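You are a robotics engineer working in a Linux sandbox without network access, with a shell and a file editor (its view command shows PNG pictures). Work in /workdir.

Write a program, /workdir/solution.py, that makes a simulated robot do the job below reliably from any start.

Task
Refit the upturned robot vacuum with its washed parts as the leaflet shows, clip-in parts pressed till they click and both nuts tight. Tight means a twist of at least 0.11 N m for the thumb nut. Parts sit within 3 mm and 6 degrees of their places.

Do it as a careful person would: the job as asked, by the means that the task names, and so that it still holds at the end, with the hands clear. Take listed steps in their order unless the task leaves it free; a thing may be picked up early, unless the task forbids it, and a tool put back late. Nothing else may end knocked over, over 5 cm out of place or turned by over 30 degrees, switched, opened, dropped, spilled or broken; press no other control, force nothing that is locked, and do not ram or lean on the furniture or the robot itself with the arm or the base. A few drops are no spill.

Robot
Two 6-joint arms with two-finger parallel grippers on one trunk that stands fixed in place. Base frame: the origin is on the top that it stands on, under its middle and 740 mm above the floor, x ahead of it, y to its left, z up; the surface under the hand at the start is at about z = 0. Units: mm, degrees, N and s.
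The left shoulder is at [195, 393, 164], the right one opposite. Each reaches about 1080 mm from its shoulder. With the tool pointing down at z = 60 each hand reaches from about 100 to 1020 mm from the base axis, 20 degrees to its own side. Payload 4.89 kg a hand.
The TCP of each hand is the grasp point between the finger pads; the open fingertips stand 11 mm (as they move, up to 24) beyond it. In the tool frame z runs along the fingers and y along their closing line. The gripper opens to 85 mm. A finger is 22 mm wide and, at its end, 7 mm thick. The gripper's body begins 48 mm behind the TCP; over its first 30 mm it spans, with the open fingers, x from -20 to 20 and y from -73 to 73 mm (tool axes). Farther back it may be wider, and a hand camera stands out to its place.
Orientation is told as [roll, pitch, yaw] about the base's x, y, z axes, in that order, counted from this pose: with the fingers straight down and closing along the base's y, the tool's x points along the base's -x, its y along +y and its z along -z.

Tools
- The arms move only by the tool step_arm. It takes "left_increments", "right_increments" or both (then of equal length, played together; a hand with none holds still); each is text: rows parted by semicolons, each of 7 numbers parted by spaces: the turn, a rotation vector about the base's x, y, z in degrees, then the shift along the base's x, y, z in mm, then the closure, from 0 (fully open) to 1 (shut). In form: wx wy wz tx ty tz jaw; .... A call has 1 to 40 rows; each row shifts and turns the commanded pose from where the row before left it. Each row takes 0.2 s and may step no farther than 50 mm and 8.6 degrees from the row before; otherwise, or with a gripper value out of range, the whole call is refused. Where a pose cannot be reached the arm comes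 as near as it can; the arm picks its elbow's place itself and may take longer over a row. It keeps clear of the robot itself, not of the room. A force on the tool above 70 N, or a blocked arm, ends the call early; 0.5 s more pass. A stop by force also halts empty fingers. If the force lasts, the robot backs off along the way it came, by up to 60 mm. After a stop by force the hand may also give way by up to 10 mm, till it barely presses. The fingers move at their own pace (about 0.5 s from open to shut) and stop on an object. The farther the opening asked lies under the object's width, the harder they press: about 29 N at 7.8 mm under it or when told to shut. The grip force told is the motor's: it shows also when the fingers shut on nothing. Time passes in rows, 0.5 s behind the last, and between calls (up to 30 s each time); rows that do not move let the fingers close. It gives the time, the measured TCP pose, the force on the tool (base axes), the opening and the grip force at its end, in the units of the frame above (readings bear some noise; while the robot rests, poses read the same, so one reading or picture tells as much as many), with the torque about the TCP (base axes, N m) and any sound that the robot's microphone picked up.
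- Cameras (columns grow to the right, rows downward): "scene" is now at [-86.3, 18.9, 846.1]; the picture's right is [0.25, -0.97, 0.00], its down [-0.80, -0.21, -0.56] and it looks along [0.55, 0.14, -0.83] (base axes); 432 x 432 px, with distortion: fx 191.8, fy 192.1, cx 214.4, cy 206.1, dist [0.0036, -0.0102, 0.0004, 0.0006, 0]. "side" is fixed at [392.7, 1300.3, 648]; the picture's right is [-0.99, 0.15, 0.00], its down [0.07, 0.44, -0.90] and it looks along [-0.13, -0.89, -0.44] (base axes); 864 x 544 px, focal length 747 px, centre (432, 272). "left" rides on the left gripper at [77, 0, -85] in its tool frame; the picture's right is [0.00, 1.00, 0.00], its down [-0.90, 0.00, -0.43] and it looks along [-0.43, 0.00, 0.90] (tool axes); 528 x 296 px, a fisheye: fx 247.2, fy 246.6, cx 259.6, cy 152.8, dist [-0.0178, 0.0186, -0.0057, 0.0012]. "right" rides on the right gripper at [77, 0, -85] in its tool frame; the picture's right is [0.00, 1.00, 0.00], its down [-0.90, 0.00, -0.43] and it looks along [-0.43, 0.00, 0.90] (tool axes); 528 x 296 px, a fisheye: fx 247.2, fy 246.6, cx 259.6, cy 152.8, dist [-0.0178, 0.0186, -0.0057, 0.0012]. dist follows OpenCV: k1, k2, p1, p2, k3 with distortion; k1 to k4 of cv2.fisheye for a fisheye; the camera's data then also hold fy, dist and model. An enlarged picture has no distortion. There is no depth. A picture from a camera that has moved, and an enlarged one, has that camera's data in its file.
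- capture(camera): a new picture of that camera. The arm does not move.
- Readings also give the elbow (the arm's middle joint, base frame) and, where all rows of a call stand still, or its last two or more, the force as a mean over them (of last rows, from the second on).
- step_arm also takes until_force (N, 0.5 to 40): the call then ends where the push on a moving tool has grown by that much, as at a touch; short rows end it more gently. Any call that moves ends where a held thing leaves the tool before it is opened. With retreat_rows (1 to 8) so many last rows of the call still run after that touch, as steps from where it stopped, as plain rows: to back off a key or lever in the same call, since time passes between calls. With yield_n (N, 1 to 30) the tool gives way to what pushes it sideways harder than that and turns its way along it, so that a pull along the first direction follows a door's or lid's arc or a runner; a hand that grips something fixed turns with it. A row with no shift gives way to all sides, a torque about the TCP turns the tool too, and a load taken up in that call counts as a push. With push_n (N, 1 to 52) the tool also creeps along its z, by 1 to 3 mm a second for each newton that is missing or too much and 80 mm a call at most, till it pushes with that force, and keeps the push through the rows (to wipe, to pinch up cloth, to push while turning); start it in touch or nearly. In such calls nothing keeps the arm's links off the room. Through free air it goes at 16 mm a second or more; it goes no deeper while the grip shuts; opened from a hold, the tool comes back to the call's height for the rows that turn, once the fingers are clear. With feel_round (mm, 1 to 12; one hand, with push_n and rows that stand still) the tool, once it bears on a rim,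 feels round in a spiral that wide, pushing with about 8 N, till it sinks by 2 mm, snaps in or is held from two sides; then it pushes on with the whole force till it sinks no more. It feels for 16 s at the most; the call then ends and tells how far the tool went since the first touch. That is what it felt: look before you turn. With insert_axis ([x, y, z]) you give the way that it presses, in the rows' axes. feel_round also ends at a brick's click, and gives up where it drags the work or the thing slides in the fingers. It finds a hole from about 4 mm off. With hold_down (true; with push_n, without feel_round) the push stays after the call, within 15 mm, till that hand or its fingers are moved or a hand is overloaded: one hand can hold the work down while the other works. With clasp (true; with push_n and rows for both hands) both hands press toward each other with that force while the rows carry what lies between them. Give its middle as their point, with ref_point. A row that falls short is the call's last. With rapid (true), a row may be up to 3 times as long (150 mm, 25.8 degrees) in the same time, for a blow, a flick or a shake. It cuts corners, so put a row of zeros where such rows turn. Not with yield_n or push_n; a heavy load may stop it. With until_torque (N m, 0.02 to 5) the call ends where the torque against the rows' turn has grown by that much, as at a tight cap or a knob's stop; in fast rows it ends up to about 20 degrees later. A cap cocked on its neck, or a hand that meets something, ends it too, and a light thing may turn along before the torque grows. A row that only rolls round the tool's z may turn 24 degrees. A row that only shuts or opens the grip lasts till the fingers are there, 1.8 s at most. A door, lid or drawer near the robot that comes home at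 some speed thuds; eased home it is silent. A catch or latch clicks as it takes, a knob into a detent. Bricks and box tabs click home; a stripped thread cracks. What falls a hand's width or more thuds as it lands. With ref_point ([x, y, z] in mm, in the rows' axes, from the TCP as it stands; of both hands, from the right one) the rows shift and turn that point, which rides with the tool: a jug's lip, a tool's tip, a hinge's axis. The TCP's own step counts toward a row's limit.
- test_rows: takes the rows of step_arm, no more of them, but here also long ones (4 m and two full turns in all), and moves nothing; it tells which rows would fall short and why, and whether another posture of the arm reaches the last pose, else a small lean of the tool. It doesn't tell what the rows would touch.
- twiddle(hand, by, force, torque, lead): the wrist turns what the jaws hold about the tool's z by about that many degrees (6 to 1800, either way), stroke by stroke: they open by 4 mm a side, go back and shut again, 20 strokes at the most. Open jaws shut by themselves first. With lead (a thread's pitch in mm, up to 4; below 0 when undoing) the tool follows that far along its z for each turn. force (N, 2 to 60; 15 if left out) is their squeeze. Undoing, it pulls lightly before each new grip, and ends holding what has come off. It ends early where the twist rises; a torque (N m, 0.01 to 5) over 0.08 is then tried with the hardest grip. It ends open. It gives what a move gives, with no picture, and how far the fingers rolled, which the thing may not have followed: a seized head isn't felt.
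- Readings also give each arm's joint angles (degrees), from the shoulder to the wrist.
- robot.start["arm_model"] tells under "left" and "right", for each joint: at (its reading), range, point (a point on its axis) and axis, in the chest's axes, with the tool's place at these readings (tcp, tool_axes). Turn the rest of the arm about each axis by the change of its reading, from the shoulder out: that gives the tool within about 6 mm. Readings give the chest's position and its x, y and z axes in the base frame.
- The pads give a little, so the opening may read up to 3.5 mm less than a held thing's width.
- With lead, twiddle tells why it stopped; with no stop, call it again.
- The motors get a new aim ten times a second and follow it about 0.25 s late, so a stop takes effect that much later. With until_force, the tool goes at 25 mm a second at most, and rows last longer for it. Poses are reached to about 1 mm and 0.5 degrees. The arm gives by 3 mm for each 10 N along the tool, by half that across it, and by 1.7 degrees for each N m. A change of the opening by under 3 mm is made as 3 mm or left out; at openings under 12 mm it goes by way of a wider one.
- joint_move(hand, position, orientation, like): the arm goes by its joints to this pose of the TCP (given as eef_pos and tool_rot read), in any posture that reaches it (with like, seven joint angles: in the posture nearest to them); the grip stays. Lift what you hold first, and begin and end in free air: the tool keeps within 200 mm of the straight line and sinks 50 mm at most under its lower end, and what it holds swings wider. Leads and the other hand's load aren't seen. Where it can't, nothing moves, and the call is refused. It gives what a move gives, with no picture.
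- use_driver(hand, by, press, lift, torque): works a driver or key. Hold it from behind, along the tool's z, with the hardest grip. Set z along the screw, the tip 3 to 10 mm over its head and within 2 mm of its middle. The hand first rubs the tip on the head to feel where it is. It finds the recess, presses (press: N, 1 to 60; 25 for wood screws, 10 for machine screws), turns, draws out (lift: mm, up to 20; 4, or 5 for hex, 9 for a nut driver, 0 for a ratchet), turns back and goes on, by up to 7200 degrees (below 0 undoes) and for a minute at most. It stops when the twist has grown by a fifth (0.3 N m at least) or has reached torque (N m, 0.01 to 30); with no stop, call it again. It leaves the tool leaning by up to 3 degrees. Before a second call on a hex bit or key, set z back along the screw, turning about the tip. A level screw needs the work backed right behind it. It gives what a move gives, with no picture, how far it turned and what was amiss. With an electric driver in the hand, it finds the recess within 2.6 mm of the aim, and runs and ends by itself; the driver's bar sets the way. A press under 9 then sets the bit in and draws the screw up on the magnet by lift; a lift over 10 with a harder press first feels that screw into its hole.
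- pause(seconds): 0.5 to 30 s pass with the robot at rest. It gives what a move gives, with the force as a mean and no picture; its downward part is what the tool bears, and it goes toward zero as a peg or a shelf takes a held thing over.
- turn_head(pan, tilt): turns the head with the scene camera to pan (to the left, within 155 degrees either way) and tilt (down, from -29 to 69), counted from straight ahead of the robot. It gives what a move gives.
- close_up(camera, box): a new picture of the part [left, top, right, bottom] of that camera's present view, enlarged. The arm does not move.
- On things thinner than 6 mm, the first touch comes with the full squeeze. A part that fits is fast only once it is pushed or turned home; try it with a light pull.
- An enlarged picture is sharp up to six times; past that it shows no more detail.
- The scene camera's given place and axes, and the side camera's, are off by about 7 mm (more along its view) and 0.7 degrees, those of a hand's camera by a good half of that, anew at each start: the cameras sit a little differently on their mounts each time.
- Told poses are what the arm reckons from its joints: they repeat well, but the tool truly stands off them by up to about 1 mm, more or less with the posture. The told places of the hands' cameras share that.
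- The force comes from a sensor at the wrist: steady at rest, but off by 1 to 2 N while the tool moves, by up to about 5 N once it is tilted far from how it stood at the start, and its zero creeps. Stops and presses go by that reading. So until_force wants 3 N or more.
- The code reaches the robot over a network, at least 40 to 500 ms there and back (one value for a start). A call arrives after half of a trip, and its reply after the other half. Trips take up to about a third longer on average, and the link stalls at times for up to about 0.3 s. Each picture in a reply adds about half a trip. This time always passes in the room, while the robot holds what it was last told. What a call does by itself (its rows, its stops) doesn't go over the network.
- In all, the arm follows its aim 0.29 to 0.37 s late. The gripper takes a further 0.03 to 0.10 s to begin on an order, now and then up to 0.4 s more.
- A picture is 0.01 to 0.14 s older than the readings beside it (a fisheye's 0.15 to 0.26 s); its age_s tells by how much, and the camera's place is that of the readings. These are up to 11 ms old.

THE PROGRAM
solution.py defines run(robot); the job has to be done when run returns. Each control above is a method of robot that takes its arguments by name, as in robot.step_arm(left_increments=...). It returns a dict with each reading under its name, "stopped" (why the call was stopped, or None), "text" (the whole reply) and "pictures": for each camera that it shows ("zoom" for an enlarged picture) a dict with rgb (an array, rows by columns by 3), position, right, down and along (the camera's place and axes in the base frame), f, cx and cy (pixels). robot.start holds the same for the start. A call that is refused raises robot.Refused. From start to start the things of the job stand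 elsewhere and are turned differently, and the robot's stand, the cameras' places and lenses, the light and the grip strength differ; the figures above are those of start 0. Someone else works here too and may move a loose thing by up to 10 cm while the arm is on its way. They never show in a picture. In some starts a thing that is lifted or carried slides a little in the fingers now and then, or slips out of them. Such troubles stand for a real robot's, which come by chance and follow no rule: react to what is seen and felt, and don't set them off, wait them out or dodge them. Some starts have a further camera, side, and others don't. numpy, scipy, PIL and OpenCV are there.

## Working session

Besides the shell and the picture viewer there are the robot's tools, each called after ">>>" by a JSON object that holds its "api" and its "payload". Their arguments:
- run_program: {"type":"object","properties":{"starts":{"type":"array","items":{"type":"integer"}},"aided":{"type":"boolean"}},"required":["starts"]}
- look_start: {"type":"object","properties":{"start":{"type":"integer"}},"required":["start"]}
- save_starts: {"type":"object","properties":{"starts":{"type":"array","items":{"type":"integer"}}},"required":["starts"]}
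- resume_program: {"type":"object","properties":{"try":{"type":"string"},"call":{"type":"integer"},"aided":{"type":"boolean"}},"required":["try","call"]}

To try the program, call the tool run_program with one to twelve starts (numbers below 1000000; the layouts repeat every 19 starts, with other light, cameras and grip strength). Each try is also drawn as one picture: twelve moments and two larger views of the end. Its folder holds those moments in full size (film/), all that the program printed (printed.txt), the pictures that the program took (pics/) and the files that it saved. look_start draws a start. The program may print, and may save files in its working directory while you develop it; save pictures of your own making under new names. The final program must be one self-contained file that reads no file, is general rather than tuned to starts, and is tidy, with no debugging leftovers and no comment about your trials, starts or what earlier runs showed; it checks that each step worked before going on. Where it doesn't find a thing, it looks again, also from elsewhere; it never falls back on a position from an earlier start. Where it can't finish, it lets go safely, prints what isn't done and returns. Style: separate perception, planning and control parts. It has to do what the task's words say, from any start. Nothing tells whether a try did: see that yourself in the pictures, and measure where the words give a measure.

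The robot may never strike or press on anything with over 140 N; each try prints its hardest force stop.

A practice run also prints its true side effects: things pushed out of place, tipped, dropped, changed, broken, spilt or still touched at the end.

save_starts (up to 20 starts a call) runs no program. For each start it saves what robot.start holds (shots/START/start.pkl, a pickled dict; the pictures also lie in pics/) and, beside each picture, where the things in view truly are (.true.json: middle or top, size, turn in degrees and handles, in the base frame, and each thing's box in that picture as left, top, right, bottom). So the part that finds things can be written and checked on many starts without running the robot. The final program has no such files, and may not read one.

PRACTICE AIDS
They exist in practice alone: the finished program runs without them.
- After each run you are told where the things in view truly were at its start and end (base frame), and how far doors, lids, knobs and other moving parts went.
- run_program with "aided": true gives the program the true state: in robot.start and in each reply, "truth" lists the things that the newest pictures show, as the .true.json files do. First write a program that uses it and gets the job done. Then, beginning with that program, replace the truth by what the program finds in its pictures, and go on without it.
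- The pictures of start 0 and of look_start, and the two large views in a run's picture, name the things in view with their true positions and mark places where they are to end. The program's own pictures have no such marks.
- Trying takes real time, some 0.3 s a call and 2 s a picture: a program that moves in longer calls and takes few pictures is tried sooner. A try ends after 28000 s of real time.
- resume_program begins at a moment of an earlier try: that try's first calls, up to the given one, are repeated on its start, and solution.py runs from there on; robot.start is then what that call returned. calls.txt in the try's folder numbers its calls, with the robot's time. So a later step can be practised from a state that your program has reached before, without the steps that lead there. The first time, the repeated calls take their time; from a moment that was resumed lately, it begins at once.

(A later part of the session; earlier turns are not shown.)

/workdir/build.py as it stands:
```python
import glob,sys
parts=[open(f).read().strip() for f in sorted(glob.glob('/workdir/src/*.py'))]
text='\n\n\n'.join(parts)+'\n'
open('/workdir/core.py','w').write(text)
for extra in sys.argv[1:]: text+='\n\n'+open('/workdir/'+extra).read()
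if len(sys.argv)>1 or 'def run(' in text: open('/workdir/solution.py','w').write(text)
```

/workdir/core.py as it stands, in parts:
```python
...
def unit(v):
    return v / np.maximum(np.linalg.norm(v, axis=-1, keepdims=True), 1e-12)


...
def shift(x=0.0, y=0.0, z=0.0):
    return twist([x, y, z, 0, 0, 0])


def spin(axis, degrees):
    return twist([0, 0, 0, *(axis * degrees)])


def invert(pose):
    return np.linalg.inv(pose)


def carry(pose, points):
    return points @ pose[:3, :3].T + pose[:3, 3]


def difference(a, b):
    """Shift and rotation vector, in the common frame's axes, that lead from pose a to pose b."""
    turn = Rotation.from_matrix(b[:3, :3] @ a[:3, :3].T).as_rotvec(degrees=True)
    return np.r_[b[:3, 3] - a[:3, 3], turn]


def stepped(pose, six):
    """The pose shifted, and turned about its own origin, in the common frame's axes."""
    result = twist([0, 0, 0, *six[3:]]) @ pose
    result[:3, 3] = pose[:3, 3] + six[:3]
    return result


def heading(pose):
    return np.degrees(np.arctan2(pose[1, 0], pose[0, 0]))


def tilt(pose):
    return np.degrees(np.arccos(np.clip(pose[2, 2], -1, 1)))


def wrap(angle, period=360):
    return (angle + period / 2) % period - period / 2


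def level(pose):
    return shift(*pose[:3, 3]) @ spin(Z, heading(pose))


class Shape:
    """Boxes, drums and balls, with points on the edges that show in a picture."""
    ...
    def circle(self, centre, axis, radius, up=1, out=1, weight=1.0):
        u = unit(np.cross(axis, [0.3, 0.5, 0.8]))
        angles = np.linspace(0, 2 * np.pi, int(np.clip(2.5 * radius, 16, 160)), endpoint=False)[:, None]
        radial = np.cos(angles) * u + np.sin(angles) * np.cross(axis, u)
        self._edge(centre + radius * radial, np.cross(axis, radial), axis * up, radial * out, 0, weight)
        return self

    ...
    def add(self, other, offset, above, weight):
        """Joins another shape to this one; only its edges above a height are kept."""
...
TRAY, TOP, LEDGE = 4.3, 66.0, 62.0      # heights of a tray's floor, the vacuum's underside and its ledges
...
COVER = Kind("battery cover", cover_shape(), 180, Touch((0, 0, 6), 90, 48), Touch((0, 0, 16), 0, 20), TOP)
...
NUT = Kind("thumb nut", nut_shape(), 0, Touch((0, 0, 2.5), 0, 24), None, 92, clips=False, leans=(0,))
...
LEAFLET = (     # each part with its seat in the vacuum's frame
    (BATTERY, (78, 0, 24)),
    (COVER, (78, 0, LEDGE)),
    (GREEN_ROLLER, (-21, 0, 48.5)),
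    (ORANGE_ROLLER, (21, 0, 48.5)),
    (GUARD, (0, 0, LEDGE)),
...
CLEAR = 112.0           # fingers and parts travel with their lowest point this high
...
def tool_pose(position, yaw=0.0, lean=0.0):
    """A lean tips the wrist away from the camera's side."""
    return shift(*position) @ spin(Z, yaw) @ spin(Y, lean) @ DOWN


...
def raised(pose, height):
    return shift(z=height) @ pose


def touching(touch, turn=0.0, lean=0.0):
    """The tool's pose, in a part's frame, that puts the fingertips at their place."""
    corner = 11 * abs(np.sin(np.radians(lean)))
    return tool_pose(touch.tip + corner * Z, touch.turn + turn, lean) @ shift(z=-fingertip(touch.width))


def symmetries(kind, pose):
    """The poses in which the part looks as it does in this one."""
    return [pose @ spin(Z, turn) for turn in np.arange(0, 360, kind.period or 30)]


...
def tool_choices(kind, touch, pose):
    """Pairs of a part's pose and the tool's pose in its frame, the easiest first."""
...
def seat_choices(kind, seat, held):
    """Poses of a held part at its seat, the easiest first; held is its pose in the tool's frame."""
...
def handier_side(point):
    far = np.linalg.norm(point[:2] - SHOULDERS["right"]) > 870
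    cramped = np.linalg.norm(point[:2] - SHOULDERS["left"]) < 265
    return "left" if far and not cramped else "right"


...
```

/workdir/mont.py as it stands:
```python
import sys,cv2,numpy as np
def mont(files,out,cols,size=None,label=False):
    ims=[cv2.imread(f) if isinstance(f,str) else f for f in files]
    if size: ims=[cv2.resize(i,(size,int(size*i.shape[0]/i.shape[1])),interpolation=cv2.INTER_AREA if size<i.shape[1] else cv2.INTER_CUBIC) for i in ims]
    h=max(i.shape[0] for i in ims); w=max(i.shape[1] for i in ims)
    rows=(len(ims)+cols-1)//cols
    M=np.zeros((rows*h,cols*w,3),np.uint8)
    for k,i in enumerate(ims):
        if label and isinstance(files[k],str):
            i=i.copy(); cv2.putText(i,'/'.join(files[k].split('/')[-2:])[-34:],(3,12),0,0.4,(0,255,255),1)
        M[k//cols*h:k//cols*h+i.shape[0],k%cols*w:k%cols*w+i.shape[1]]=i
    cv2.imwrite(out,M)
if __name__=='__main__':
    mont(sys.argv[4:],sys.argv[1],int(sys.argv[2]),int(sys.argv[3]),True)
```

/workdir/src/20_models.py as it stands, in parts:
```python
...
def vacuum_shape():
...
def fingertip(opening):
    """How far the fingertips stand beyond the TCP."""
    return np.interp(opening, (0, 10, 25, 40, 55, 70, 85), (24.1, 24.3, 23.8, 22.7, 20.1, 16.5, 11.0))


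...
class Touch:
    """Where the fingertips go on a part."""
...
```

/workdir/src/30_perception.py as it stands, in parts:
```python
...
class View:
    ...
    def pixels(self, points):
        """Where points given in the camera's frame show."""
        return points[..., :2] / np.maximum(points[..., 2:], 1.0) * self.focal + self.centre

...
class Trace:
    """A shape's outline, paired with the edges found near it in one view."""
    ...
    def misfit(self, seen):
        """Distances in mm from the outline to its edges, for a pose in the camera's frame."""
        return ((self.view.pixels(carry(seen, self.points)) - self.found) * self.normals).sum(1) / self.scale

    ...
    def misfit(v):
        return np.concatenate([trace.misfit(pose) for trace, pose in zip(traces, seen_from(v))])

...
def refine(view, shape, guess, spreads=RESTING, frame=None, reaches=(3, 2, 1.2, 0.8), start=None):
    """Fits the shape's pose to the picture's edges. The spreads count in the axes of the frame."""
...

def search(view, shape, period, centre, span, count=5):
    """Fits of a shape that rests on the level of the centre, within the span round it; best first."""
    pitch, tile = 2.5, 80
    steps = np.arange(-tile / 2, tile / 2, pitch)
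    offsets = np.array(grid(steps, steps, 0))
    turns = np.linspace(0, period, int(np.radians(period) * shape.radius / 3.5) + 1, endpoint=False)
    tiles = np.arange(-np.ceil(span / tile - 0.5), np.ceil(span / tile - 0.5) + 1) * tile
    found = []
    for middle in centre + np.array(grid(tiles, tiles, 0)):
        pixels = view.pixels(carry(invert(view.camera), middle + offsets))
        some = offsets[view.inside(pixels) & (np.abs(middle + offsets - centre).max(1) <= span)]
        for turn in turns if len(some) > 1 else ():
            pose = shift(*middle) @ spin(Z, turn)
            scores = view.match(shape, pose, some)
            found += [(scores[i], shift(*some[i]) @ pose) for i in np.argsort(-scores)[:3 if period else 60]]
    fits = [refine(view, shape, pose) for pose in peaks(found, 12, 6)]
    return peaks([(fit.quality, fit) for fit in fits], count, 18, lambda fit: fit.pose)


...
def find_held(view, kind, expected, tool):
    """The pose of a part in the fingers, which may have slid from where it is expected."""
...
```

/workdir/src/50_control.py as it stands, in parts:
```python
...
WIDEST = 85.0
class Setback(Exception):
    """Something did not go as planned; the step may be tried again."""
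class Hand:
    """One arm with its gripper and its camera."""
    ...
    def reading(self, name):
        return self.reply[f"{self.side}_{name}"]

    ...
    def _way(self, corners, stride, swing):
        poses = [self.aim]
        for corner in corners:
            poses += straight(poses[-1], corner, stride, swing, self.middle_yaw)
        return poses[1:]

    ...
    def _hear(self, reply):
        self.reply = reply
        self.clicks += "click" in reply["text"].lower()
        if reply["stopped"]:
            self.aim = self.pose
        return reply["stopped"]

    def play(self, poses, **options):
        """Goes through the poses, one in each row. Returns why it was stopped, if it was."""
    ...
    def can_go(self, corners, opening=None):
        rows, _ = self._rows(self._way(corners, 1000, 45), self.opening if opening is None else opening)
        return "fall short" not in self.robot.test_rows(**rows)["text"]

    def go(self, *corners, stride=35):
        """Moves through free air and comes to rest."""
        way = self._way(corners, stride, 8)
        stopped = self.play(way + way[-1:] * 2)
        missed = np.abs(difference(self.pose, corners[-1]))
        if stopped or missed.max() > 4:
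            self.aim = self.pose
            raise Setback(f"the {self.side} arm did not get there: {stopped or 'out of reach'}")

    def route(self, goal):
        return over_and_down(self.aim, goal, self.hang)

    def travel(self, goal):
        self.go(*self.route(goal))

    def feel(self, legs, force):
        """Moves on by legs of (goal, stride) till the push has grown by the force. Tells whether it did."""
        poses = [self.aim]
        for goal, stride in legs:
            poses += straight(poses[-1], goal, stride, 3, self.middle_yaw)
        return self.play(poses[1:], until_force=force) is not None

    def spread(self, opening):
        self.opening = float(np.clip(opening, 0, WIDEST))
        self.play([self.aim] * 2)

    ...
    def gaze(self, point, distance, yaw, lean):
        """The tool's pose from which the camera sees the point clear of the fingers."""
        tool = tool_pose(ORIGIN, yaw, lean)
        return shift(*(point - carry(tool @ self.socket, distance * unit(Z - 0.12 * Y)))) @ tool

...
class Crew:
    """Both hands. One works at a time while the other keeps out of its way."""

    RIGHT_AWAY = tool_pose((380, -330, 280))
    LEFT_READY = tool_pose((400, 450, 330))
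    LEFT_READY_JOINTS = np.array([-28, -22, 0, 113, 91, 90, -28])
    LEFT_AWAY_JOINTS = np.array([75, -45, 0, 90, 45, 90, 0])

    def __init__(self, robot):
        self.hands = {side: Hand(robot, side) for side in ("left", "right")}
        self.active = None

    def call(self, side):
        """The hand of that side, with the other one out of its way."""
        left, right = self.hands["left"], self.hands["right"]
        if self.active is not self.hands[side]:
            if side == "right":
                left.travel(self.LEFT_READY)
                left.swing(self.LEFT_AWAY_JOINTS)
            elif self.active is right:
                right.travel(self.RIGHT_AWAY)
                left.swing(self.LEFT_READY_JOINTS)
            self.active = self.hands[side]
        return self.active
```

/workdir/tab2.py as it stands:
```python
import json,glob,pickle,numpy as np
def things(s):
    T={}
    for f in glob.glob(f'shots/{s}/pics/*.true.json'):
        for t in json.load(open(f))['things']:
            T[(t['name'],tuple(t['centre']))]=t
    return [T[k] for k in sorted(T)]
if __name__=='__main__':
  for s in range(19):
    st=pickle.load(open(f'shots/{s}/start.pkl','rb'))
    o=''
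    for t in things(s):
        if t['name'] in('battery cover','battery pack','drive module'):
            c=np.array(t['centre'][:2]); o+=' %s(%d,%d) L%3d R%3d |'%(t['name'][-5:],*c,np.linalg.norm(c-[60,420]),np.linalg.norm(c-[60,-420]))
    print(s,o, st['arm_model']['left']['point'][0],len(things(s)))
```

```bash
cd /workdir; python3 - <<'E'
s=open('src/50_control.py').read()
s=s.replace("np.array([-28, -22, 0, 113, 91, 90, -28])","np.array([-28, -25, 0, 112, 87, 90, -28])")
s=s.replace('''        missed = np.abs(difference(self.pose, corners[-1]))
        if stopped or missed.max() > 4:
            self.aim = self.pose
            raise Setback(f"the {self.side} arm did not get there: {stopped or 'out of reach'}")
''','''        if stopped or np.abs(difference(self.pose, corners[-1])).max() > 12:
            self.aim = self.pose
            raise Setback(f"the {self.side} arm did not get there: {stopped or 'out of reach'}")
        self.trim(0.8, 0.4)

    def trim(self, distance, angle):
        """Takes out what the tool stands off its aim by more than this."""
        goal = self.aim
        for _ in range(2):
            error = difference(self.aim, self.pose)
            error *= np.abs(error) > np.repeat([distance, angle], 3)
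            if error.any():
                self.aim = stepped(self.aim, error)
                self.play(self._way([goal], 10, 4) + [goal])
''')
s=s.replace('''        return self.play(poses[1:], until_force=force) is not None
''','''        stopped = self.play(poses[1:], until_force=force)
        if stopped:
            here = self.pose[:3, 3]
            nearest = min(poses, key=lambda pose: np.linalg.norm(pose[:3, 3] - here))
            along = unit(poses[-1][:3, 3] - poses[0][:3, 3])
            self.aim = shift(*along * ((here - nearest[:3, 3]) @ along)) @ nearest
        return stopped is not None
''')
open('src/50_control.py','w').write(s)
E
cat > src/60_job.py <<'E'
# ======================================================================================
# The job
# ======================================================================================

BENCH = {"left": np.array([350, 380, TRAY]), "middle": np.array([340, 70, TOP]), "right": np.array([350, -250, TRAY])}


class Job:
    def __init__(self, robot):
        self.robot, self.crew = robot, Crew(robot)
        self.vacuum, self.fitted = None, []
        self.overviews = []

    # ---- looking

    @property
    def body(self):
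        """The vacuum's shape with what has been fitted so far."""
        shape = vacuum_shape()
        for kind, seat in self.fitted:
            shape.add(kind.shape, np.array(seat), TOP + 0.5, 0.3)
        return shape

    def overlook(self, hand, point, distance=370, span=320):
        for yaw, lean in ((0, 20), (0, 0), (90, 0), (-90, 0), (90, -15), (45, 0)):
            pose = hand.gaze(point, distance, yaw, lean)
            if hand.can_go(hand.route(pose)):
                hand.travel(pose)
                return hand.look(point, span)
        return None

    def find_vacuum(self, hand):
        view = self.overlook(hand, BENCH["middle"], 330)
        fits = search(view, self.body, 360, BENCH["middle"] * [1, 1, 0], 120, 1)
        self.vacuum = level(fits[0].pose)
        note("vacuum", view, self.body, fits[0])

    def calibrate(self, hand):
        body, views, poses = self.body, [], []
        centre = carry(self.vacuum, TOP * Z)
        for yaw, lean, distance in ((-80, 0, 190), (-60, 25, 240), (0, 25, 170), (60, 25, 240), (80, 0, 190)):
            pose = hand.gaze(centre, distance, yaw, lean)
            if not hand.can_go(hand.route(pose)):
                print("no calibration view", yaw)
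                continue
            hand.travel(pose)
            view = hand.look(centre, 130)
            fit = search(view, body, 0, self.vacuum[:3, 3], 25, 1, heading(self.vacuum))[0]
            fit = refine(view, body, fit.pose, np.array([20, 20, 20, 1, 1, 5]))
            note("calibration", view, body, fit)
            views.append(view)
            poses.append(fit.pose)
        hand.mount, self.vacuum, strays = calibrate(views, poses, body)
        print(hand.side, "mount", hand.mount.round(2), "vacuum", brief(self.vacuum), "strays", round(strays, 2))

    def hand_for(self, side):
        hand = self.crew.call(side)
        if hand.mount is None:
            self.calibrate(hand)
        return hand

    def loose(self, fits):
        """The fits that are not of something on the vacuum."""
        return [fit for fit in fits if np.linalg.norm(fit.pose[:2, 3] - self.vacuum[:2, 3]) > 160]

    def rough_place(self, kind):
        fits = []
        for view, centre in self.overviews:
            found = self.loose(search(view, kind.shape, kind.period, centre, 200))
            fits += [(fit.quality, fit, view) for fit in found]
        fits.sort(key=lambda item: -item[0])
        used = sum(k is kind for k, _ in self.fitted)
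        note("rough " + kind.name, fits[used][2], kind.shape, fits[used][1])
        return fits[used][1].pose

    # ---- taking

    def plan_take(self, kind, pose):
        first = handier_side(pose[:3, 3])
        for side in (first, "left" if first == "right" else "right"):
            hand = self.hand_for(side)
            for part, hold in tool_choices(kind, kind.grip, pose):
                tool = part @ hold
                hover = raised(tool, 75)
                if hand.can_go(hand.route(hover) + [tool, raised(tool, CLEAR + 5)], kind.grip.width + 12):
                    return hand, part, hold
        raise Setback(f"no hand reaches the {kind.name}")

    def take(self, kind):
        pose = self.rough_place(kind)
        hand, part, hold = self.plan_take(kind, pose)
        hand.opening = WIDEST
        hand.travel(raised(part @ hold, 75))
        view = hand.look(part[:3, 3] + 15 * Z, kind.shape.radius + 45)
        fit = search(view, kind.shape, kind.period, part[:3, 3] * [1, 1, 0] + TRAY * Z, 30, 1)[0]
        note("take " + kind.name, view, kind.shape, fit)
        part = min(symmetries(kind, level(fit.pose)), key=lambda p: abs(wrap(heading(p) - heading(part))))
        tool = part @ hold
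        print("  tool", brief(tool), "lean", round(180 - tilt(tool)), hand.side)
        hand.opening = min(WIDEST, kind.grip.width + 12)
        hand.go(raised(tool, 30))
        if hand.feel([(raised(tool, 8), 5), (tool, 3)], 6):
            raise Setback("the fingers met something")
        hand.spread(kind.grip.width - kind.squeeze)
        slack = invert(hand.pose) @ tool
        print("  width", hand.width, "grip", hand.reading("grip_force"), "slack", slack[:3, 3].round(2), "force", hand.reading("wrist_force"))
        held = shift(slack[0, 3], 0, slack[2, 3]) @ invert(hold)
        hand.hang = tool[2, 3] - part[2, 3]
        hand.go(raised(tool, 20), stride=7)
        return hand, held

    # ---- placing

    def place(self, hand, kind, seat, held):
        def hover_pose(goal):
            tool = goal @ invert(held)
            ahead = unit(-tool[:3, 0] * [1, 1, 0])
            return shift(*20 * ahead) @ raised(tool, max(CLEAR, kind.entry + 40) - goal[2, 3])

        choices = seat_choices(kind, self.vacuum @ shift(*seat), held)
        goal = next(goal for goal in choices if hand.can_go(hand.route(hover_pose(goal)) + [goal @ invert(held)]))
        on_vacuum = invert(self.vacuum) @ goal
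        hand.travel(hover_pose(goal))
        tool = hand.pose
        view = hand.look((carry(tool @ held, 10 * Z) + goal[:3, 3] * [1, 1, 0] + TOP * Z) / 2, max(110, kind.shape.radius + 30))
        fit = find_held(view, kind, tool @ held, tool)
        note("held " + kind.name, view, kind.shape, fit)
        print("  in hand moved", difference(held, invert(tool) @ fit.pose).round(2), "width", hand.width)
        held = invert(tool) @ fit.pose
        view.blockers.append((kind.shape, fit.pose))
        anchor = refine(view, self.body, self.vacuum, np.array([20, 20, 0.5, 0.05, 0.05, 5]))
        note("anchor", view, self.body, anchor)
        self.vacuum = level(anchor.pose)
        goal = self.vacuum @ on_vacuum
        tool = goal @ invert(held)
        depth = kind.entry - seat[2]
        hand.go(raised(tool, depth + 6), stride=15)
        print("  over the seat", difference(raised(tool, depth + 6), hand.pose).round(2))
        tips = carry(tool, np.array([(x, y, fingertip(hand.width)) for x in (-11, 11) for y in (0,)]))[:, 2].min()
        short = max(0.0, kind.floor + 0.7 + self.vacuum[2, 3] - tips)
        clicks = hand.clicks
        state = lambda: ((hand.pose[2, 3] - tool[2, 3]).round(2), hand.reading("wrist_force"), hand.clicks - clicks, hand.width)
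        if short:
            stopped = hand.feel([(raised(tool, short), 1.5)], 6)
            print("  lowered short", short, stopped, *state())
        else:
            stopped = hand.feel([(raised(tool, max(depth - 5, 0)), 1.5), (raised(tool, min(4, max(depth - 5, 0))), 3), (raised(tool, -5), 1.5)], 6)
            print("  lowered", stopped, *state())
            if kind is NUT:
                for _ in range(4):
                    r = self.robot.twiddle(hand=hand.side, by=1800, force=15, torque=0.15, lead=1.25)
                    print(r["text"])
                    hand._hear(r)
                    hand.aim = hand.pose
                    print("  twiddled", *state())
                    if r["stopped"] or "rose" in r["text"] or "tight" in r["text"]:
                        break
            else:
                stopped = hand.feel([(raised(hand.aim, -16), 1)], 30)
                print("  pressed", stopped, *state())
                hand.play([hand.aim])
        hand.spread(kind.grip.width + 5)
        hand.hang = 30
        hand.go(raised(hand.aim, 25 if hand.clicks > clicks or not kind.push else 35), stride=8)
        if kind.push and hand.clicks == clicks:
            part, hold = next(pair for pair in tool_choices(kind, kind.push, goal))
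            tool = part @ hold
            hand.opening = kind.push.width
            hand.travel(raised(tool, 30))
            stopped = hand.feel([(raised(tool, 10), 4), (raised(tool, -5), 1.5)], 6)
            print("  touched", stopped, *state())
            stopped = hand.feel([(raised(hand.aim, -16), 1)], 30)
            print("  pushed", stopped, *state())
            hand.go(raised(hand.aim, 20), stride=8)
        hand.opening = WIDEST
        hand.go(raised(hand.aim, 45))
        view = hand.look(goal[:3, 3] * [1, 1, 0] + TOP * Z, 110)
        seated = Shape().add(kind.shape, np.zeros(3), TOP + 0.5 - seat[2], 1.0)
        fit = refine(view, seated, goal, np.array([3, 3, 3, 1, 1, 3]))
        note("seated " + kind.name, view, seated, fit)
        print("  seated off", difference(goal, fit.pose).round(2))
        self.fitted.append((kind, seat))

    def start(self):
        left = self.crew.call("left")
        self.overviews.append((self.overlook(left, BENCH["left"]), BENCH["left"]))
        right = self.crew.call("right")
        self.overviews.append((self.overlook(right, BENCH["right"]), BENCH["right"]))
        self.find_vacuum(right)

    def step(self, kind, seat):
        print("==", kind.name, seat)
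        hand, held = self.take(kind)
        self.place(hand, kind, seat, held)
E
python3 - <<'E'
s=open('/workdir/src/30_perception.py').read()
s=s.replace('''def search(view, shape, period, centre, span, count=5):''','''def search(view, shape, period, centre, span, count=5, yaw=0.0):''')
s=s.replace('''    turns = np.linspace(0, period,''','''    turns = yaw + np.linspace(0, period,''')
open('/workdir/src/30_perception.py','w').write(s)
E
cat > dev.py <<'E'
import pickle, traceback, time as _time
np.set_printoptions(precision=2, suppress=True, linewidth=170)
_N = [0]
def brief(p): return np.r_[p[:3, 3], heading(p)].round(1)
def note(label, view, shape, fit):
    _N[0] += 1
    print("  [%d] %s %s tilt %.1f s%.2f n%.0f c%.2f" % (_N[0], label, brief(fit.pose), tilt(fit.pose), fit.support, fit.amount, fit.colour))
    im = np.ascontiguousarray((255 * (view.image[..., ::-1] / 255.) ** .75).astype(np.uint8))
    t = Trace(view, shape, fit.pose, .8); seen = invert(view.camera) @ fit.pose
    if len(t.points):
        ok = (np.abs(t.misfit(seen)) < .35 + .6 / t.scale) & (t.weights > .05)
        for u, o in zip(view.pixels(carry(seen, t.points)), ok):
            cv2.circle(im, tuple(int(a * 16) for a in u), 18, (0, 255, 0) if o else (255, 0, 255), -1, cv2.LINE_AA, 4)
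    cv2.putText(im, "%d %s s%.2f c%.2f" % (_N[0], label, fit.support, fit.colour), (3, 16), 0, .55, (0, 255, 255), 1)
    cv2.imwrite("n%03d.jpg" % _N[0], im)
    pickle.dump(dict(label=label, pic=view.serial, camera=view.camera, scale=view.scale, pose=fit.pose, hand=view.hand_state, support=fit.support,
                     fitted=len(JOB[0].fitted), vacuum=JOB[0].vacuum), open("n%03d.pkl" % _N[0], "wb"))
_look = Hand.look
def look(self, point, span):
    v = _look(self, point, span); v.serial = self.robot.count; v.hand_state = (self.side, self.width, self.pose); return v
Hand.look = look
class Spy:
    def __init__(s, robot): s.robot, s.start, s.count, s.log = robot, robot.start, 0, open("log.txt", "w"); s.Refused = robot.Refused
    def __getattr__(s, name):
        def call(**kw):
            r = getattr(s.robot, name)(**kw); s.count += 1
            s.log.write("#%d %s %s\n   -> %s\n" % (s.count, name, {k: (v if len(str(v)) < 150 else "%d rows .. %s" % (v.count(";") + 1, v[-50:])) for k, v in kw.items()}, r["text"].replace("\n", " | "))); s.log.flush()
            s.last = r
            if r.get("stopped") and "as much as was asked" not in r["stopped"]: print("  STOPPED", r["stopped"])
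            return r
        return call
JOB = []
E
cat > run1.py <<'E'
def run(robot):
    job = Job(Spy(robot)); JOB.append(job)
    try:
        job.start()
        for kind, seat in LEAFLET[:2]:
            job.step(kind, seat)
    except Exception:
        traceback.print_exc(); print(traceback.format_exc())
E
python3 build.py dev.py run1.py
```

```text
(no output)
```

>>> {"api": "run_program", "payload": {"starts": [0]}}

```text
start 0: the program ran to its end; ended at 109 s after 61 calls; force stops 0; side effects: vac cover is still touched; picture: runs/012_start0/film.png
truly, at the start (base frame, mm): robot vacuum middle [360.0, 100.0, 46.0], turned -90.0 degrees; battery pack middle [282.0, 527.0, 28.0], turned -99.0 degrees; orange roller middle [392.0, 474.0, 18.0], turned -99.0 degrees; green roller middle [337.0, 483.0, 18.0], turned -99.0 degrees; side brush middle [468.0, 335.0, 11.0], turned -99.0 degrees; side brush middle [384.0, 348.0, 11.0], turned -99.0 degrees; dust cup middle [485.0, -176.0, 31.0], turned -94.0 degrees; foam filter middle [407.0, -146.0, 29.0], turned -94.0 degrees; pleated filter middle [401.0, -231.0, 29.0], turned -94.0 degrees; mop pad middle [227.0, -175.0, 10.0], turned -94.0 degrees; mop pad middle [222.0, -265.0, 10.0], turned -94.0 degrees; battery cover middle [224.0, 531.0, 12.0], turned -99.0 degrees; drive module middle [234.0, 438.0, 30.0], turned -99.0 degrees; drive module middle [224.0, 373.0, 30.0], turned -99.0 degrees; castor middle [311.0, -226.0, 24.0], turned -94.0 degrees; roller guard middle [474.0, 461.0, 11.0], turned -99.0 degrees
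truly, at the end (base frame, mm): robot vacuum middle [360.0, 100.0, 46.0], turned -90.0 degrees; battery pack middle [439.0, 100.0, 48.0], turned 90.0 degrees; orange roller middle [392.0, 474.0, 18.0], turned -99.0 degrees; green roller middle [337.0, 483.0, 18.0], turned -99.0 degrees; side brush middle [468.0, 335.0, 11.0], turned -99.0 degrees; side brush middle [384.0, 348.0, 11.0], turned -99.0 degrees; dust cup middle [485.0, -176.0, 31.0], turned -94.0 degrees; foam filter middle [407.0, -146.0, 29.0], turned -94.0 degrees; pleated filter middle [401.0, -231.0, 29.0], turned -94.0 degrees; mop pad middle [227.0, -175.0, 10.0], turned -94.0 degrees; mop pad middle [222.0, -265.0, 10.0], turned -94.0 degrees; battery cover middle [280.0, 532.0, 12.0], turned -99.0 degrees; drive module middle [234.0, 438.0, 30.0], turned -99.0 degrees; drive module middle [224.0, 373.0, 30.0], turned -99.0 degrees; castor middle [311.0, -226.0, 24.0], turned -94.0 degrees; roller guard middle [474.0, 461.0, 11.0], turned -99.0 degrees
  [1] vacuum [363.9 103.6   4.8  -0.2] tilt 0.3 s0.84 n482 c0.80
== battery pack (78, 0, 24)
  [2] rough battery pack [279.2 524.1   4.3 170.7] tilt 0.1 s0.87 n104 c0.86
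  [3] calibration [363.2 100.2   5.9  -0.3] tilt 0.3 s0.97 n547 c0.80
  [4] calibration [364.4  99.2   5.2  -0.1] tilt 0.3 s0.98 n531 c0.80
  [5] calibration [362.9 103.5   5.4  -0.1] tilt 0.4 s0.99 n460 c0.80
  [6] calibration [359.5 104.7   5.2  -0.1] tilt 0.5 s0.93 n523 c0.80
  [7] calibration [357.3 102.1   5.7  -0.2] tilt 0.5 s0.96 n541 c0.80
right mount [-4.11 -0.68  0.63  0.37  0.17  0.19] vacuum [360.1 100.    4.9  -0.3] strays 0.72
  [8] take battery pack [281.2 526.5   5.6 170.6] tilt 0.0 s0.79 n66 c0.62
  tool [279.2 514.6  68.6  80.6] lean 30 right
  width 6.1 grip 28.2 slack [-0.03  0.02 -0.01] force [-0.7, 0.7, 0.9]
  [9] held battery pack [438.3 120.6 115.3  -0. ] tilt 0.7 s1.00 n33 c0.40
  in hand moved [ 0.61 -0.46 -3.78  0.15 -0.8  -0.11] width 6.1
  [10] anchor [360.9 101.3   4.4  -0.2] tilt 0.0 s0.94 n231 c0.80
  over the seat [-0.31 -0.09 -0.43  0.2  -0.16  0.14]
  lowered True 0.97 [0.8, -0.5, -2.0] 0 6.1
  pressed True 0.47 [0.1, -1.9, 1.0] 0 6.1
  touched False -3.15 [-0.4, -1.0, 4.9] 0 13.7
  pushed True -3.15 [-0.3, -0.1, 0.8] 0 13.7
  [11] seated battery pack [439.  100.5  27.6  -0.2] tilt 0.0 s0.97 n20 c0.80
  seated off [ 0.05 -0.56 -0.8   0.   -0.04 -0.01]
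== battery cover (78, 0, 62.0)
  [12] rough battery cover [221.2 528.    3.6 170.8] tilt 0.1 s0.90 n73 c0.43
  [13] take battery cover [223.6 530.8   5.6 170.4] tilt 0.0 s0.61 n39 c0.74
  tool [222.7 525.4  35.1  80.4] lean 15 right
Traceback (most recent call last):
  File "solution.py", line 1175, in run
    job.step(kind, seat)
    ~~~~~~~~^^^^^^^^^^^^
  File "solution.py", line 1132, in step
    hand, held = self.take(kind)
                 ~~~~~~~~~^^^^^^
  File "solution.py", line 1042, in take
    raise Setback("the fingers met something")
<run_path>.Setback: the fingers met something
Traceback (most recent call last):
  File "solution.py", line 1175, in run
    job.step(kind, seat)
    ~~~~~~~~^^^^^^^^^^^^
  File "solution.py", line 1132, in step
    hand, held = self.take(kind)
                 ~~~~~~~~~^^^^^^
  File "solution.py", line 1042, in take
    raise Setback("the fingers met something")
<run_path>.Setback: the fingers met something
```

```bash
cd /workdir; python3 mont.py /tmp/a.png 4 400 runs/012_start0/n00[1289].jpg runs/012_start0/n01[0-3].jpg; grep -n -A1 "until_force" runs/012_start0/log.txt | cut -c1-900 | tail -22
```

```text
71:#36 step_arm {'right_increments': '8 rows ..  -0.0 -2.6 0.788; 0.0 0.0 -0.0 0.0 -0.0 -2.7 0.788', 'until_force': 6}
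72-   -> time: 55.7 | left_eef_pos: [-49.4, 311.6, 499.0] | left_tool_rot: [0.0, 0.0, -74.7] | left_wrist_force: [0.2, 0.1, -0.6] | left_wrist_torque: [-0.01, 0.01, -0.01] | left_grip_width: 85.3 | left_grip_force: 0.0 | left_joint angles: [74.7, -45.1, 0.0, 90.1, 45.0, 90.0, 0.0] | left_elbow: [-26.0, 709.0, 464.1] | right_eef_pos: [279.2, 514.6, 68.6] | right_tool_rot: [0.2, 30.0, -99.2] | right_wrist_force: [-0.4, 0.4, 1.1] | right_wrist_torque: [-0.07, -0.01, -0.02] | right_grip_width: 18.0 | right_grip_force: 0.1 | right_joint angles: [67.1, 61.6, 0.0, 48.8, 139.7, 83.4, 168.1] | right_elbow: [198.9, -73.0, 366.1] | right joints allow a turn about the tool's z of: [0.0, -340.0] | chest position: [0.1, 0.1, 164.0] | chest axes: [[1.0, 0.0, 0.0], [0.0, 1.0, 0.0], [0.0, 0.0, 1.0]] | head pan, tilt: [14.4, 55.6]
--
85:#43 step_arm {'right_increments': '25 rows .. -0.0 -1.5 1.000; -0.0 0.0 -0.0 0.0 -0.0 -1.5 1.000', 'until_force': 6}
86-   -> time: 73.8 | left_eef_pos: [-49.4, 311.6, 498.9] | left_tool_rot: [-0.1, 0.0, -74.7] | left_wrist_force: [0.7, -0.3, -0.7] | left_wrist_torque: [0.03, 0.08, -0.01] | left_grip_width: 85.3 | left_grip_force: 0.1 | left_joint angles: [74.7, -45.1, 0.0, 90.1, 45.0, 90.0, 0.0] | left_elbow: [-26.0, 709.0, 464.1] | right_eef_pos: [438.7, 112.4, 88.6] | right_tool_rot: [-0.1, 30.6, 89.7] | right_wrist_force: [0.8, -0.5, -2.0] | right_wrist_torque: [0.14, 0.08, -0.08] | right_grip_width: 6.1 | right_grip_force: 28.4 | right_joint angles: [49.8, 42.5, 0.0, 68.2, 86.4, 109.1, -35.8] | right_elbow: [240.0, -195.9, 477.0] | right joints allow a turn about the tool's z of: [210.0, -140.0] | chest position: [0.1, 0.1, 164.0] | chest axes: [[1.0, 0.0, 0.0], [0.0, 1.0, 0.0], [0.0, 0.0, 1.0]] | head pan, tilt: [14.4, 55.6] | stopped in row 24 (right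 hand): the force on the tool changed by as mu
87:#44 step_arm {'right_increments': '16 rows .. 0 0.0 -1.0 1.000; 0.0 -0.0 -0.0 0.0 0.0 -1.0 1.000', 'until_force': 30}
88-   -> time: 77.1 | left_eef_pos: [-49.4, 311.6, 498.9] | left_tool_rot: [0.0, 0.0, -74.7] | left_wrist_force: [0.5, -0.2, -0.4] | left_wrist_torque: [0.03, 0.05, -0.01] | left_grip_width: 85.3 | left_grip_force: 0.1 | left_joint angles: [74.7, -45.1, 0.0, 90.1, 45.0, 89.9, 0.0] | left_elbow: [-26.0, 709.0, 464.1] | right_eef_pos: [438.9, 112.5, 88.1] | right_tool_rot: [-0.1, 30.8, 89.8] | right_wrist_force: [0.1, -1.9, 1.0] | right_wrist_torque: [0.16, 0.02, -0.03] | right_grip_width: 6.1 | right_grip_force: 28.1 | right_joint angles: [49.8, 42.7, 0.0, 68.0, 86.2, 109.3, -35.8] | right_elbow: [241.2, -194.9, 476.1] | right joints allow a turn about the tool's z of: [210.0, -140.0] | chest position: [0.1, 0.1, 164.0] | chest axes: [[1.0, 0.0, 0.0], [0.0, 1.0, 0.0], [0.0, 0.0, 1.0]] | head pan, tilt: [14.4, 55.6] | stopped in row 13 (right hand): the force on the tool changed by as much
--
97:#49 step_arm {'right_increments': '15 rows .. 0 0.0 -1.5 0.835; 0.0 -0.0 -0.0 0.0 0.0 -1.5 0.835', 'until_force': 6}
98-   -> time: 88.0 | left_eef_pos: [-49.4, 311.6, 498.9] | left_tool_rot: [0.0, 0.0, -74.7] | left_wrist_force: [0.6, 0.0, -0.4] | left_wrist_torque: [0.01, 0.06, -0.01] | left_grip_width: 85.3 | left_grip_force: 0.0 | left_joint angles: [74.7, -45.1, 0.0, 90.1, 45.0, 90.0, 0.0] | left_elbow: [-26.0, 709.0, 464.1] | right_eef_pos: [438.7, 101.4, 84.4] | right_tool_rot: [0.1, -0.2, 89.8] | right_wrist_force: [-0.4, -1.0, 4.9] | right_wrist_torque: [-0.05, 0.07, -0.01] | right_grip_width: 13.7 | right_grip_force: 0.0 | right_joint angles: [41.9, 28.1, 0.0, 94.7, 122.9, 89.8, -47.9] | right_elbow: [204.0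, -280.9, 539.0] | right joints allow a turn about the tool's z of: [220.0, -120.0] | chest position: [0.1, 0.1, 164.0] | chest axes: [[1.0, 0.0, 0.0001], [0.0, 1.0, 0.0], [-0.0001, 0.0, 1.0]] | head pan, tilt: [14.4, 55.6]
99:#50 step_arm {'right_increments': '16 rows .. .0 0.0 -1.0 0.835; 0.0 -0.0 0.0 0.0 0.0 -1.0 0.835', 'until_force': 30}
100-   -> time: 91.3 | left_eef_pos: [-49.4, 311.6, 498.9] | left_tool_rot: [-0.1, 0.0, -74.7] | left_wrist_force: [0.4, -0.1, -0.2] | left_wrist_torque: [0.01, 0.03, -0.01] | left_grip_width: 85.3 | left_grip_force: 0.0 | left_joint angles: [74.7, -45.1, 0.0, 90.1, 45.0, 89.9, 0.0] | left_elbow: [-26.0, 709.0, 464.1] | right_eef_pos: [438.9, 101.3, 84.4] | right_tool_rot: [0.0, -0.1, 89.8] | right_wrist_force: [-0.3, -0.1, 0.8] | right_wrist_torque: [0.05, 0.02, -0.02] | right_grip_width: 13.7 | right_grip_force: 0.1 | right_joint angles: [42.0, 28.2, 0.0, 94.6, 122.8, 89.9, -47.9] | right_elbow: [205.1, -280.9, 538.9] | right joints allow a turn about the tool's z of: [220.0, -120.0] | chest position: [0.1, 0.1, 164.0] | chest axes: [[1.0, 0.0, 0.0], [0.0, 1.0, 0.0], [0.0, 0.0, 1.0]] | head pan, tilt: [14.4, 55.6] | stopped in row 13 (right hand): the force on the tool changed by as mu
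--
121:#61 step_arm {'right_increments': '8 rows .. -0.0 -2.7 0.294; -0.0 0.0 -0.0 0.0 -0.0 -2.6 0.294', 'until_force': 6}
122-   -> time: 109.0 | left_eef_pos: [-49.4, 311.6, 499.0] | left_tool_rot: [0.0, 0.0, -74.7] | left_wrist_force: [0.4, 0.2, -0.4] | left_wrist_torque: [-0.02, 0.04, -0.01] | left_grip_width: 85.3 | left_grip_force: 0.0 | left_joint angles: [74.7, -45.1, 0.0, 90.1, 45.0, 90.0, 0.0] | left_elbow: [-26.0, 709.0, 464.1] | right_eef_pos: [222.6, 525.6, 41.5] | right_tool_rot: [0.2, 15.0, -99.7] | right_wrist_force: [-1.7, -0.1, 2.6] | right_wrist_torque: [0.0, -0.16, -0.05] | right_grip_width: 60.5 | right_grip_force: 0.3 | right_joint angles: [71.7, 71.0, 0.0, 26.8, 112.6, 88.0, 171.7] | right_elbow: [179.1, -36.0, 303.0] | right joints allow a turn about the tool's z of: [0.0, -340.0] | chest position: [0.1, 0.1, 164.0] | chest axes: [[1.0, 0.0, 0.0], [0.0, 1.0, 0.0], [0.0, 0.0, 1.0]] | head pan, tilt: [14.4, 55.6] | stopped in row 8 (right hand): the force on the tool changed by as much 
```

View /tmp/a.png

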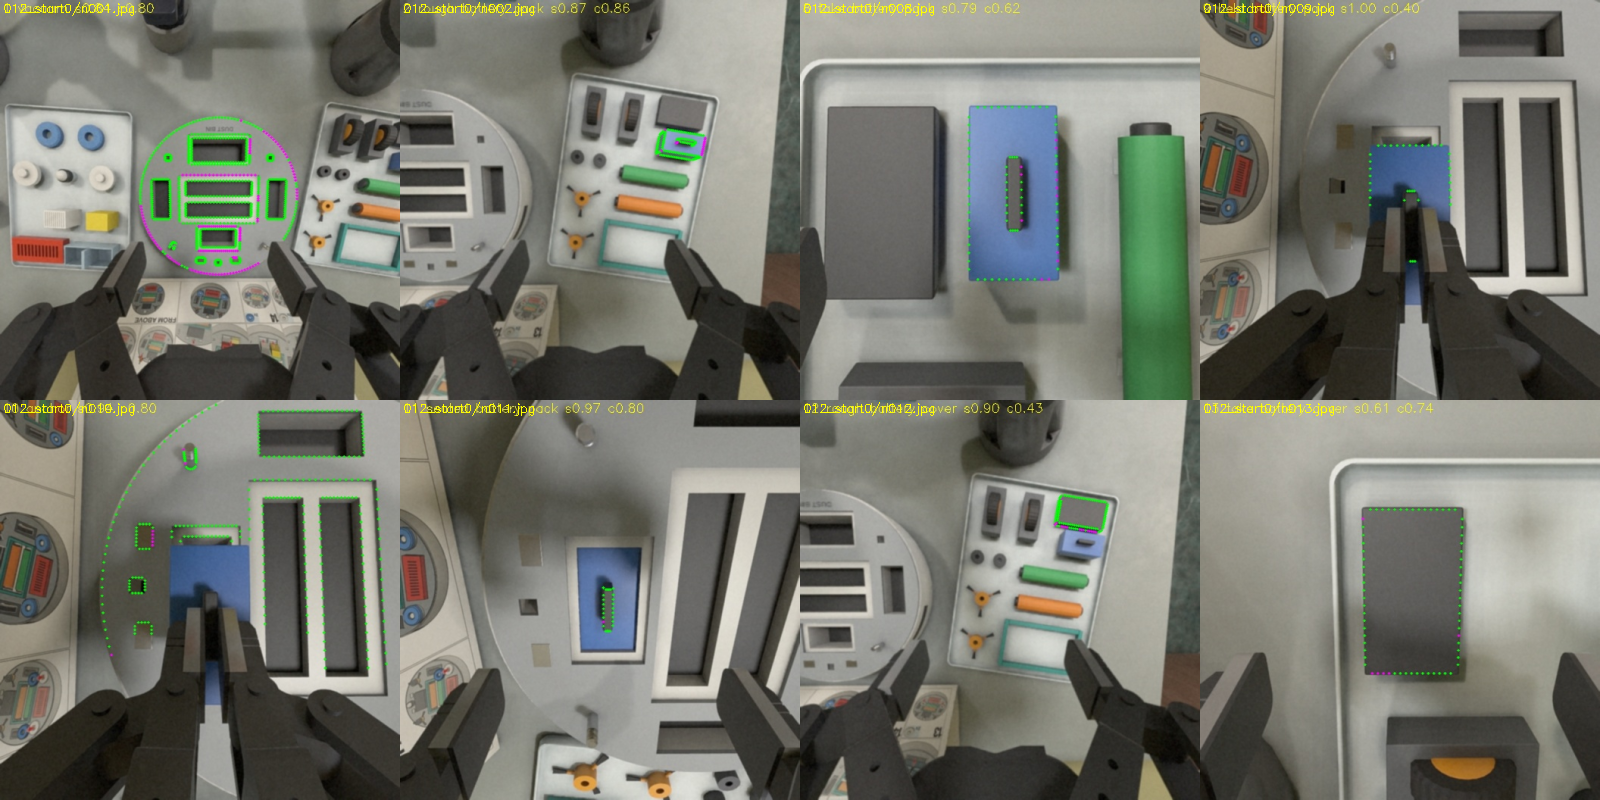

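View /workdir/runs/012_start0/film.png

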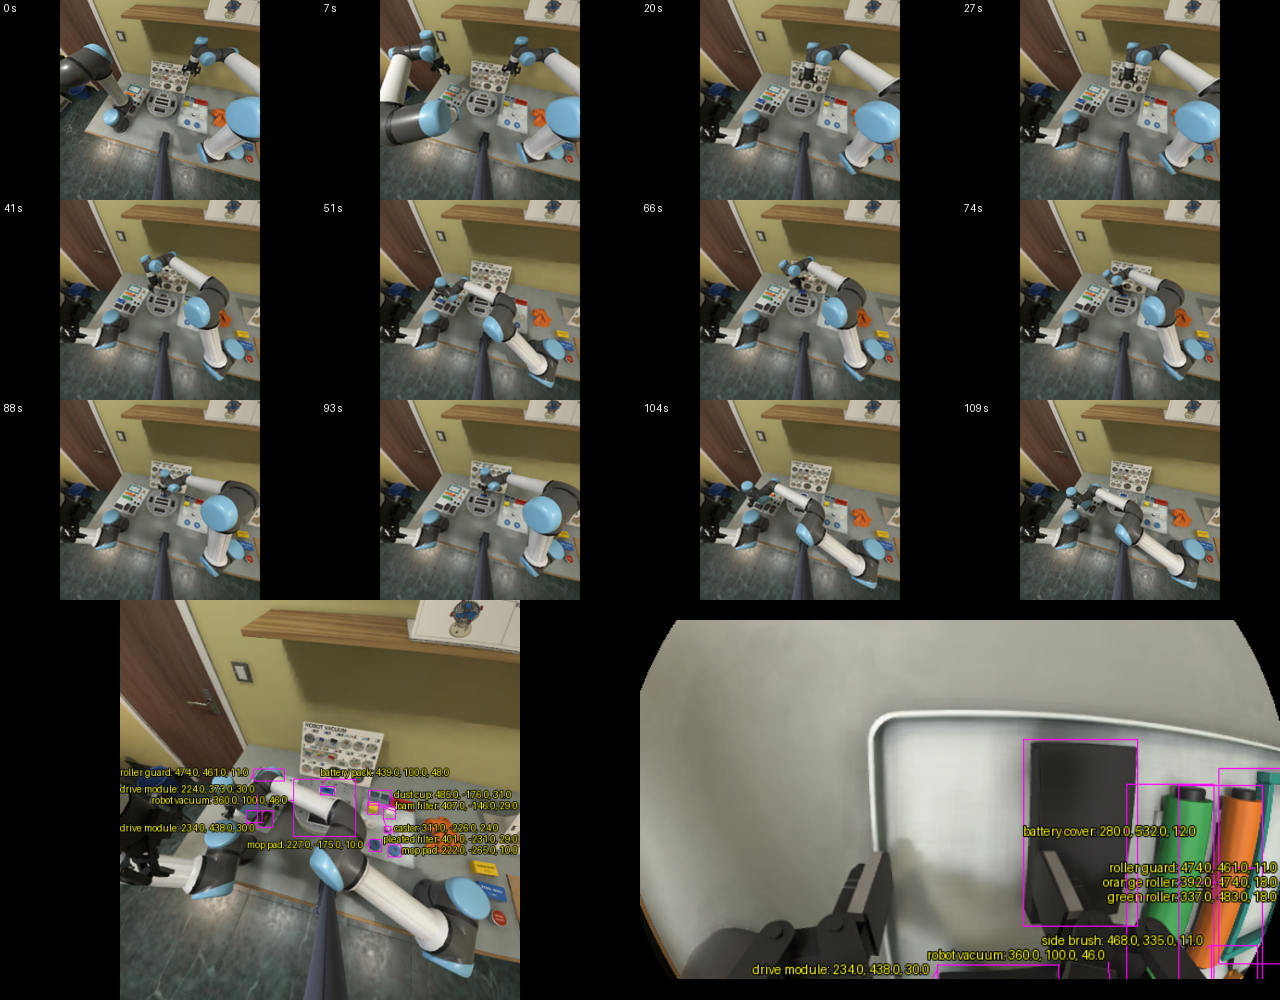

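```bash
cd /workdir; ls -la --time-style=full-iso runs/012_start0 | head -20; ls runs/012_start0/pics | head -30; head -70 runs/012_start0/calls.txt | cut -c1-110; grep -o "head pan, tilt: [^|]*| .*" runs/012_start0/log.txt | cut -c28-400 | sort | uniq -c
```

```text
total 2276
drwxr-xr-x  4 agent agent    4096 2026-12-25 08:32:01.983814679 +0000 .
drwxr-xr-x 13 agent agent    4096 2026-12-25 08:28:19.603805300 +0000 ..
-rw-r--r--  1 agent agent    1169 1970-01-01 00:00:00.000000000 +0000 calls.txt
drwxr-xr-x  2 agent agent    4096 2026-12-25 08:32:01.951814678 +0000 film
-rw-r--r--  1 agent agent 1105621 1970-01-01 00:00:00.000000000 +0000 film.png
-rw-r--r--  1 agent agent   35960 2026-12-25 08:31:20.015812909 +0000 log.txt
-rw-r--r--  1 agent agent   83446 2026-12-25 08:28:51.104290764 +0000 n001.jpg
-rw-r--r--  1 agent agent     909 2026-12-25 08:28:51.105560765 +0000 n001.pkl
-rw-r--r--  1 agent agent   68548 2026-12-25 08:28:53.408074961 +0000 n002.jpg
-rw-r--r--  1 agent agent     927 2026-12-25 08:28:53.409271822 +0000 n002.pkl
-rw-r--r--  1 agent agent   93706 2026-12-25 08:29:06.056626548 +0000 n003.jpg
-rw-r--r--  1 agent agent     921 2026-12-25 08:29:06.057980859 +0000 n003.pkl
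-rw-r--r--  1 agent agent   97332 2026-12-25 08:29:11.231641800 +0000 n004.jpg
-rw-r--r--  1 agent agent     921 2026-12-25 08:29:11.231807477 +0000 n004.pkl
-rw-r--r--  1 agent agent   88211 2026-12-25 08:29:16.379395442 +0000 n005.jpg
-rw-r--r--  1 agent agent     921 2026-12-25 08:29:16.380572133 +0000 n005.pkl
-rw-r--r--  1 agent agent   97350 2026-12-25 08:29:22.494462066 +0000 n006.jpg
-rw-r--r--  1 agent agent     921 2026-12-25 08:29:22.496019857 +0000 n006.pkl
-rw-r--r--  1 agent agent   97823 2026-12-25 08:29:27.464361770 +0000 n007.jpg
000_left.json
000_left.png
000_right.json
000_right.png
000_scene.json
000_scene.png
000_side.json
000_side.png
003_zoom.json
003_zoom.png
010_zoom.json
010_zoom.png
014_zoom.json
014_zoom.png
018_zoom.json
018_zoom.png
022_zoom.json
022_zoom.png
025_zoom.json
025_zoom.png
029_zoom.json
029_zoom.png
032_zoom.json
032_zoom.png
041_zoom.json
041_zoom.png
050_zoom.json
050_zoom.png
066_zoom.json
066_zoom.png
1 0.1 s test_rows
2 4.5 s step_arm
3 4.7 s close_up
4 6.6 s step_arm
5 13.5 s step_arm
6 13.6 s test_rows
7 16.2 s step_arm
8 16.4 s close_up
9 16.7 s test_rows
10 19.9 s step_arm
11 20.1 s close_up
12 26.6 s test_rows
13 30.0 s step_arm
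14 30.2 s close_up
15 30.8 s test_rows
16 33.0 s step_arm
17 33.2 s close_up
18 33.8 s test_rows
19 36.8 s step_arm
20 37.0 s close_up
21 37.6 s test_rows
22 40.6 s step_arm
23 40.8 s close_up
24 41.5 s test_rows
25 43.7 s step_arm
26 43.8 s close_up
27 44.5 s test_rows
28 44.7 s test_rows
29 44.9 s test_rows
30 45.0 s test_rows
31 45.2 s test_rows
32 45.4 s test_rows
33 51.2 s step_arm
34 51.4 s close_up
35 53.3 s step_arm
36 55.7 s step_arm
37 57.1 s step_arm
38 58.9 s step_arm
39 59.1 s test_rows
40 66.0 s step_arm
41 66.2 s close_up
42 68.3 s step_arm
43 73.8 s step_arm
44 77.1 s step_arm
45 78.1 s step_arm
46 79.5 s step_arm
47 81.7 s step_arm
48 84.1 s step_arm
49 88.0 s step_arm
50 91.3 s step_arm
51 93.1 s step_arm
52 94.7 s step_arm
53 94.9 s close_up
54 97.8 s test_rows
55 97.9 s test_rows
56 98.1 s test_rows
57 98.3 s test_rows
58 104.5 s step_arm
59 104.7 s close_up
60 106.6 s step_arm
61 109.0 s step_arm
      2 ] | stopped in row 13 (right hand): the force on the tool changed by as much as was asked; the commanded pose now lies on the row's line, as far along as the tool got
      1 ] | stopped in row 24 (right hand): the force on the tool changed by as much as was asked; the commanded pose now lies on the row's line, as far along as the tool got
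      1 ] | stopped in row 8 (right hand): the force on the tool changed by as much as was asked; the commanded pose now lies on the row's line, as far along as the tool got
```

```bash
cd /workdir; python3 - <<'E'
from tab2 import *
L=[]
for s in range(19):
    t=[t for t in things(s) if t['name']=='battery cover'][0]; L.append((s,*t['centre'][:2],t['yaw']+90))
open('ex10.py','w').write('COVERS=%r\n'%L+'''
def run(robot):
    crew=Crew(robot); crew.call("left"); h=crew.call("right"); h.travel(tool_pose((330,300,200)))
    def ok(part,touch,flip,lean,op,up=75):
        tool=part@touching(touch,flip,lean)
        return h.can_go(h.route(raised(tool,up))+[tool,raised(tool,CLEAR)],op)
    for s,x,y,yaw in COVERS:
        if s not in (0,1,2,3,4,5,9,11,12,15,18): continue
        part=shift(x,y,TRAY)@spin(Z,yaw); o="%d (%d,%d,%d) "%(s,x,y,yaw)
        for d in (0,20,35,50,58):
            g=[(f,l) for l in (0,15,30) for f in (0,180) if ok(part@shift(d),COVER.grip,f,l,56)]
            o+=" d%d:%s"%(d,g)
            if g: break
        o+="\\n     drag:%s"%[(f,l) for f,l in ((180,0),(0,0),(0,15),(0,30)) if ok(part,Touch((8,0,16),0,40),f,l,40)]
        o+="  wide:%s"%[(f,l) for f,l in ((180,0),(0,0),(0,15),(0,30)) if ok(part,Touch((8,0,6),0,84),f,l,85)]
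        print(o)
''')
E
python3 build.py ex10.py
```

```text
(no output)
```

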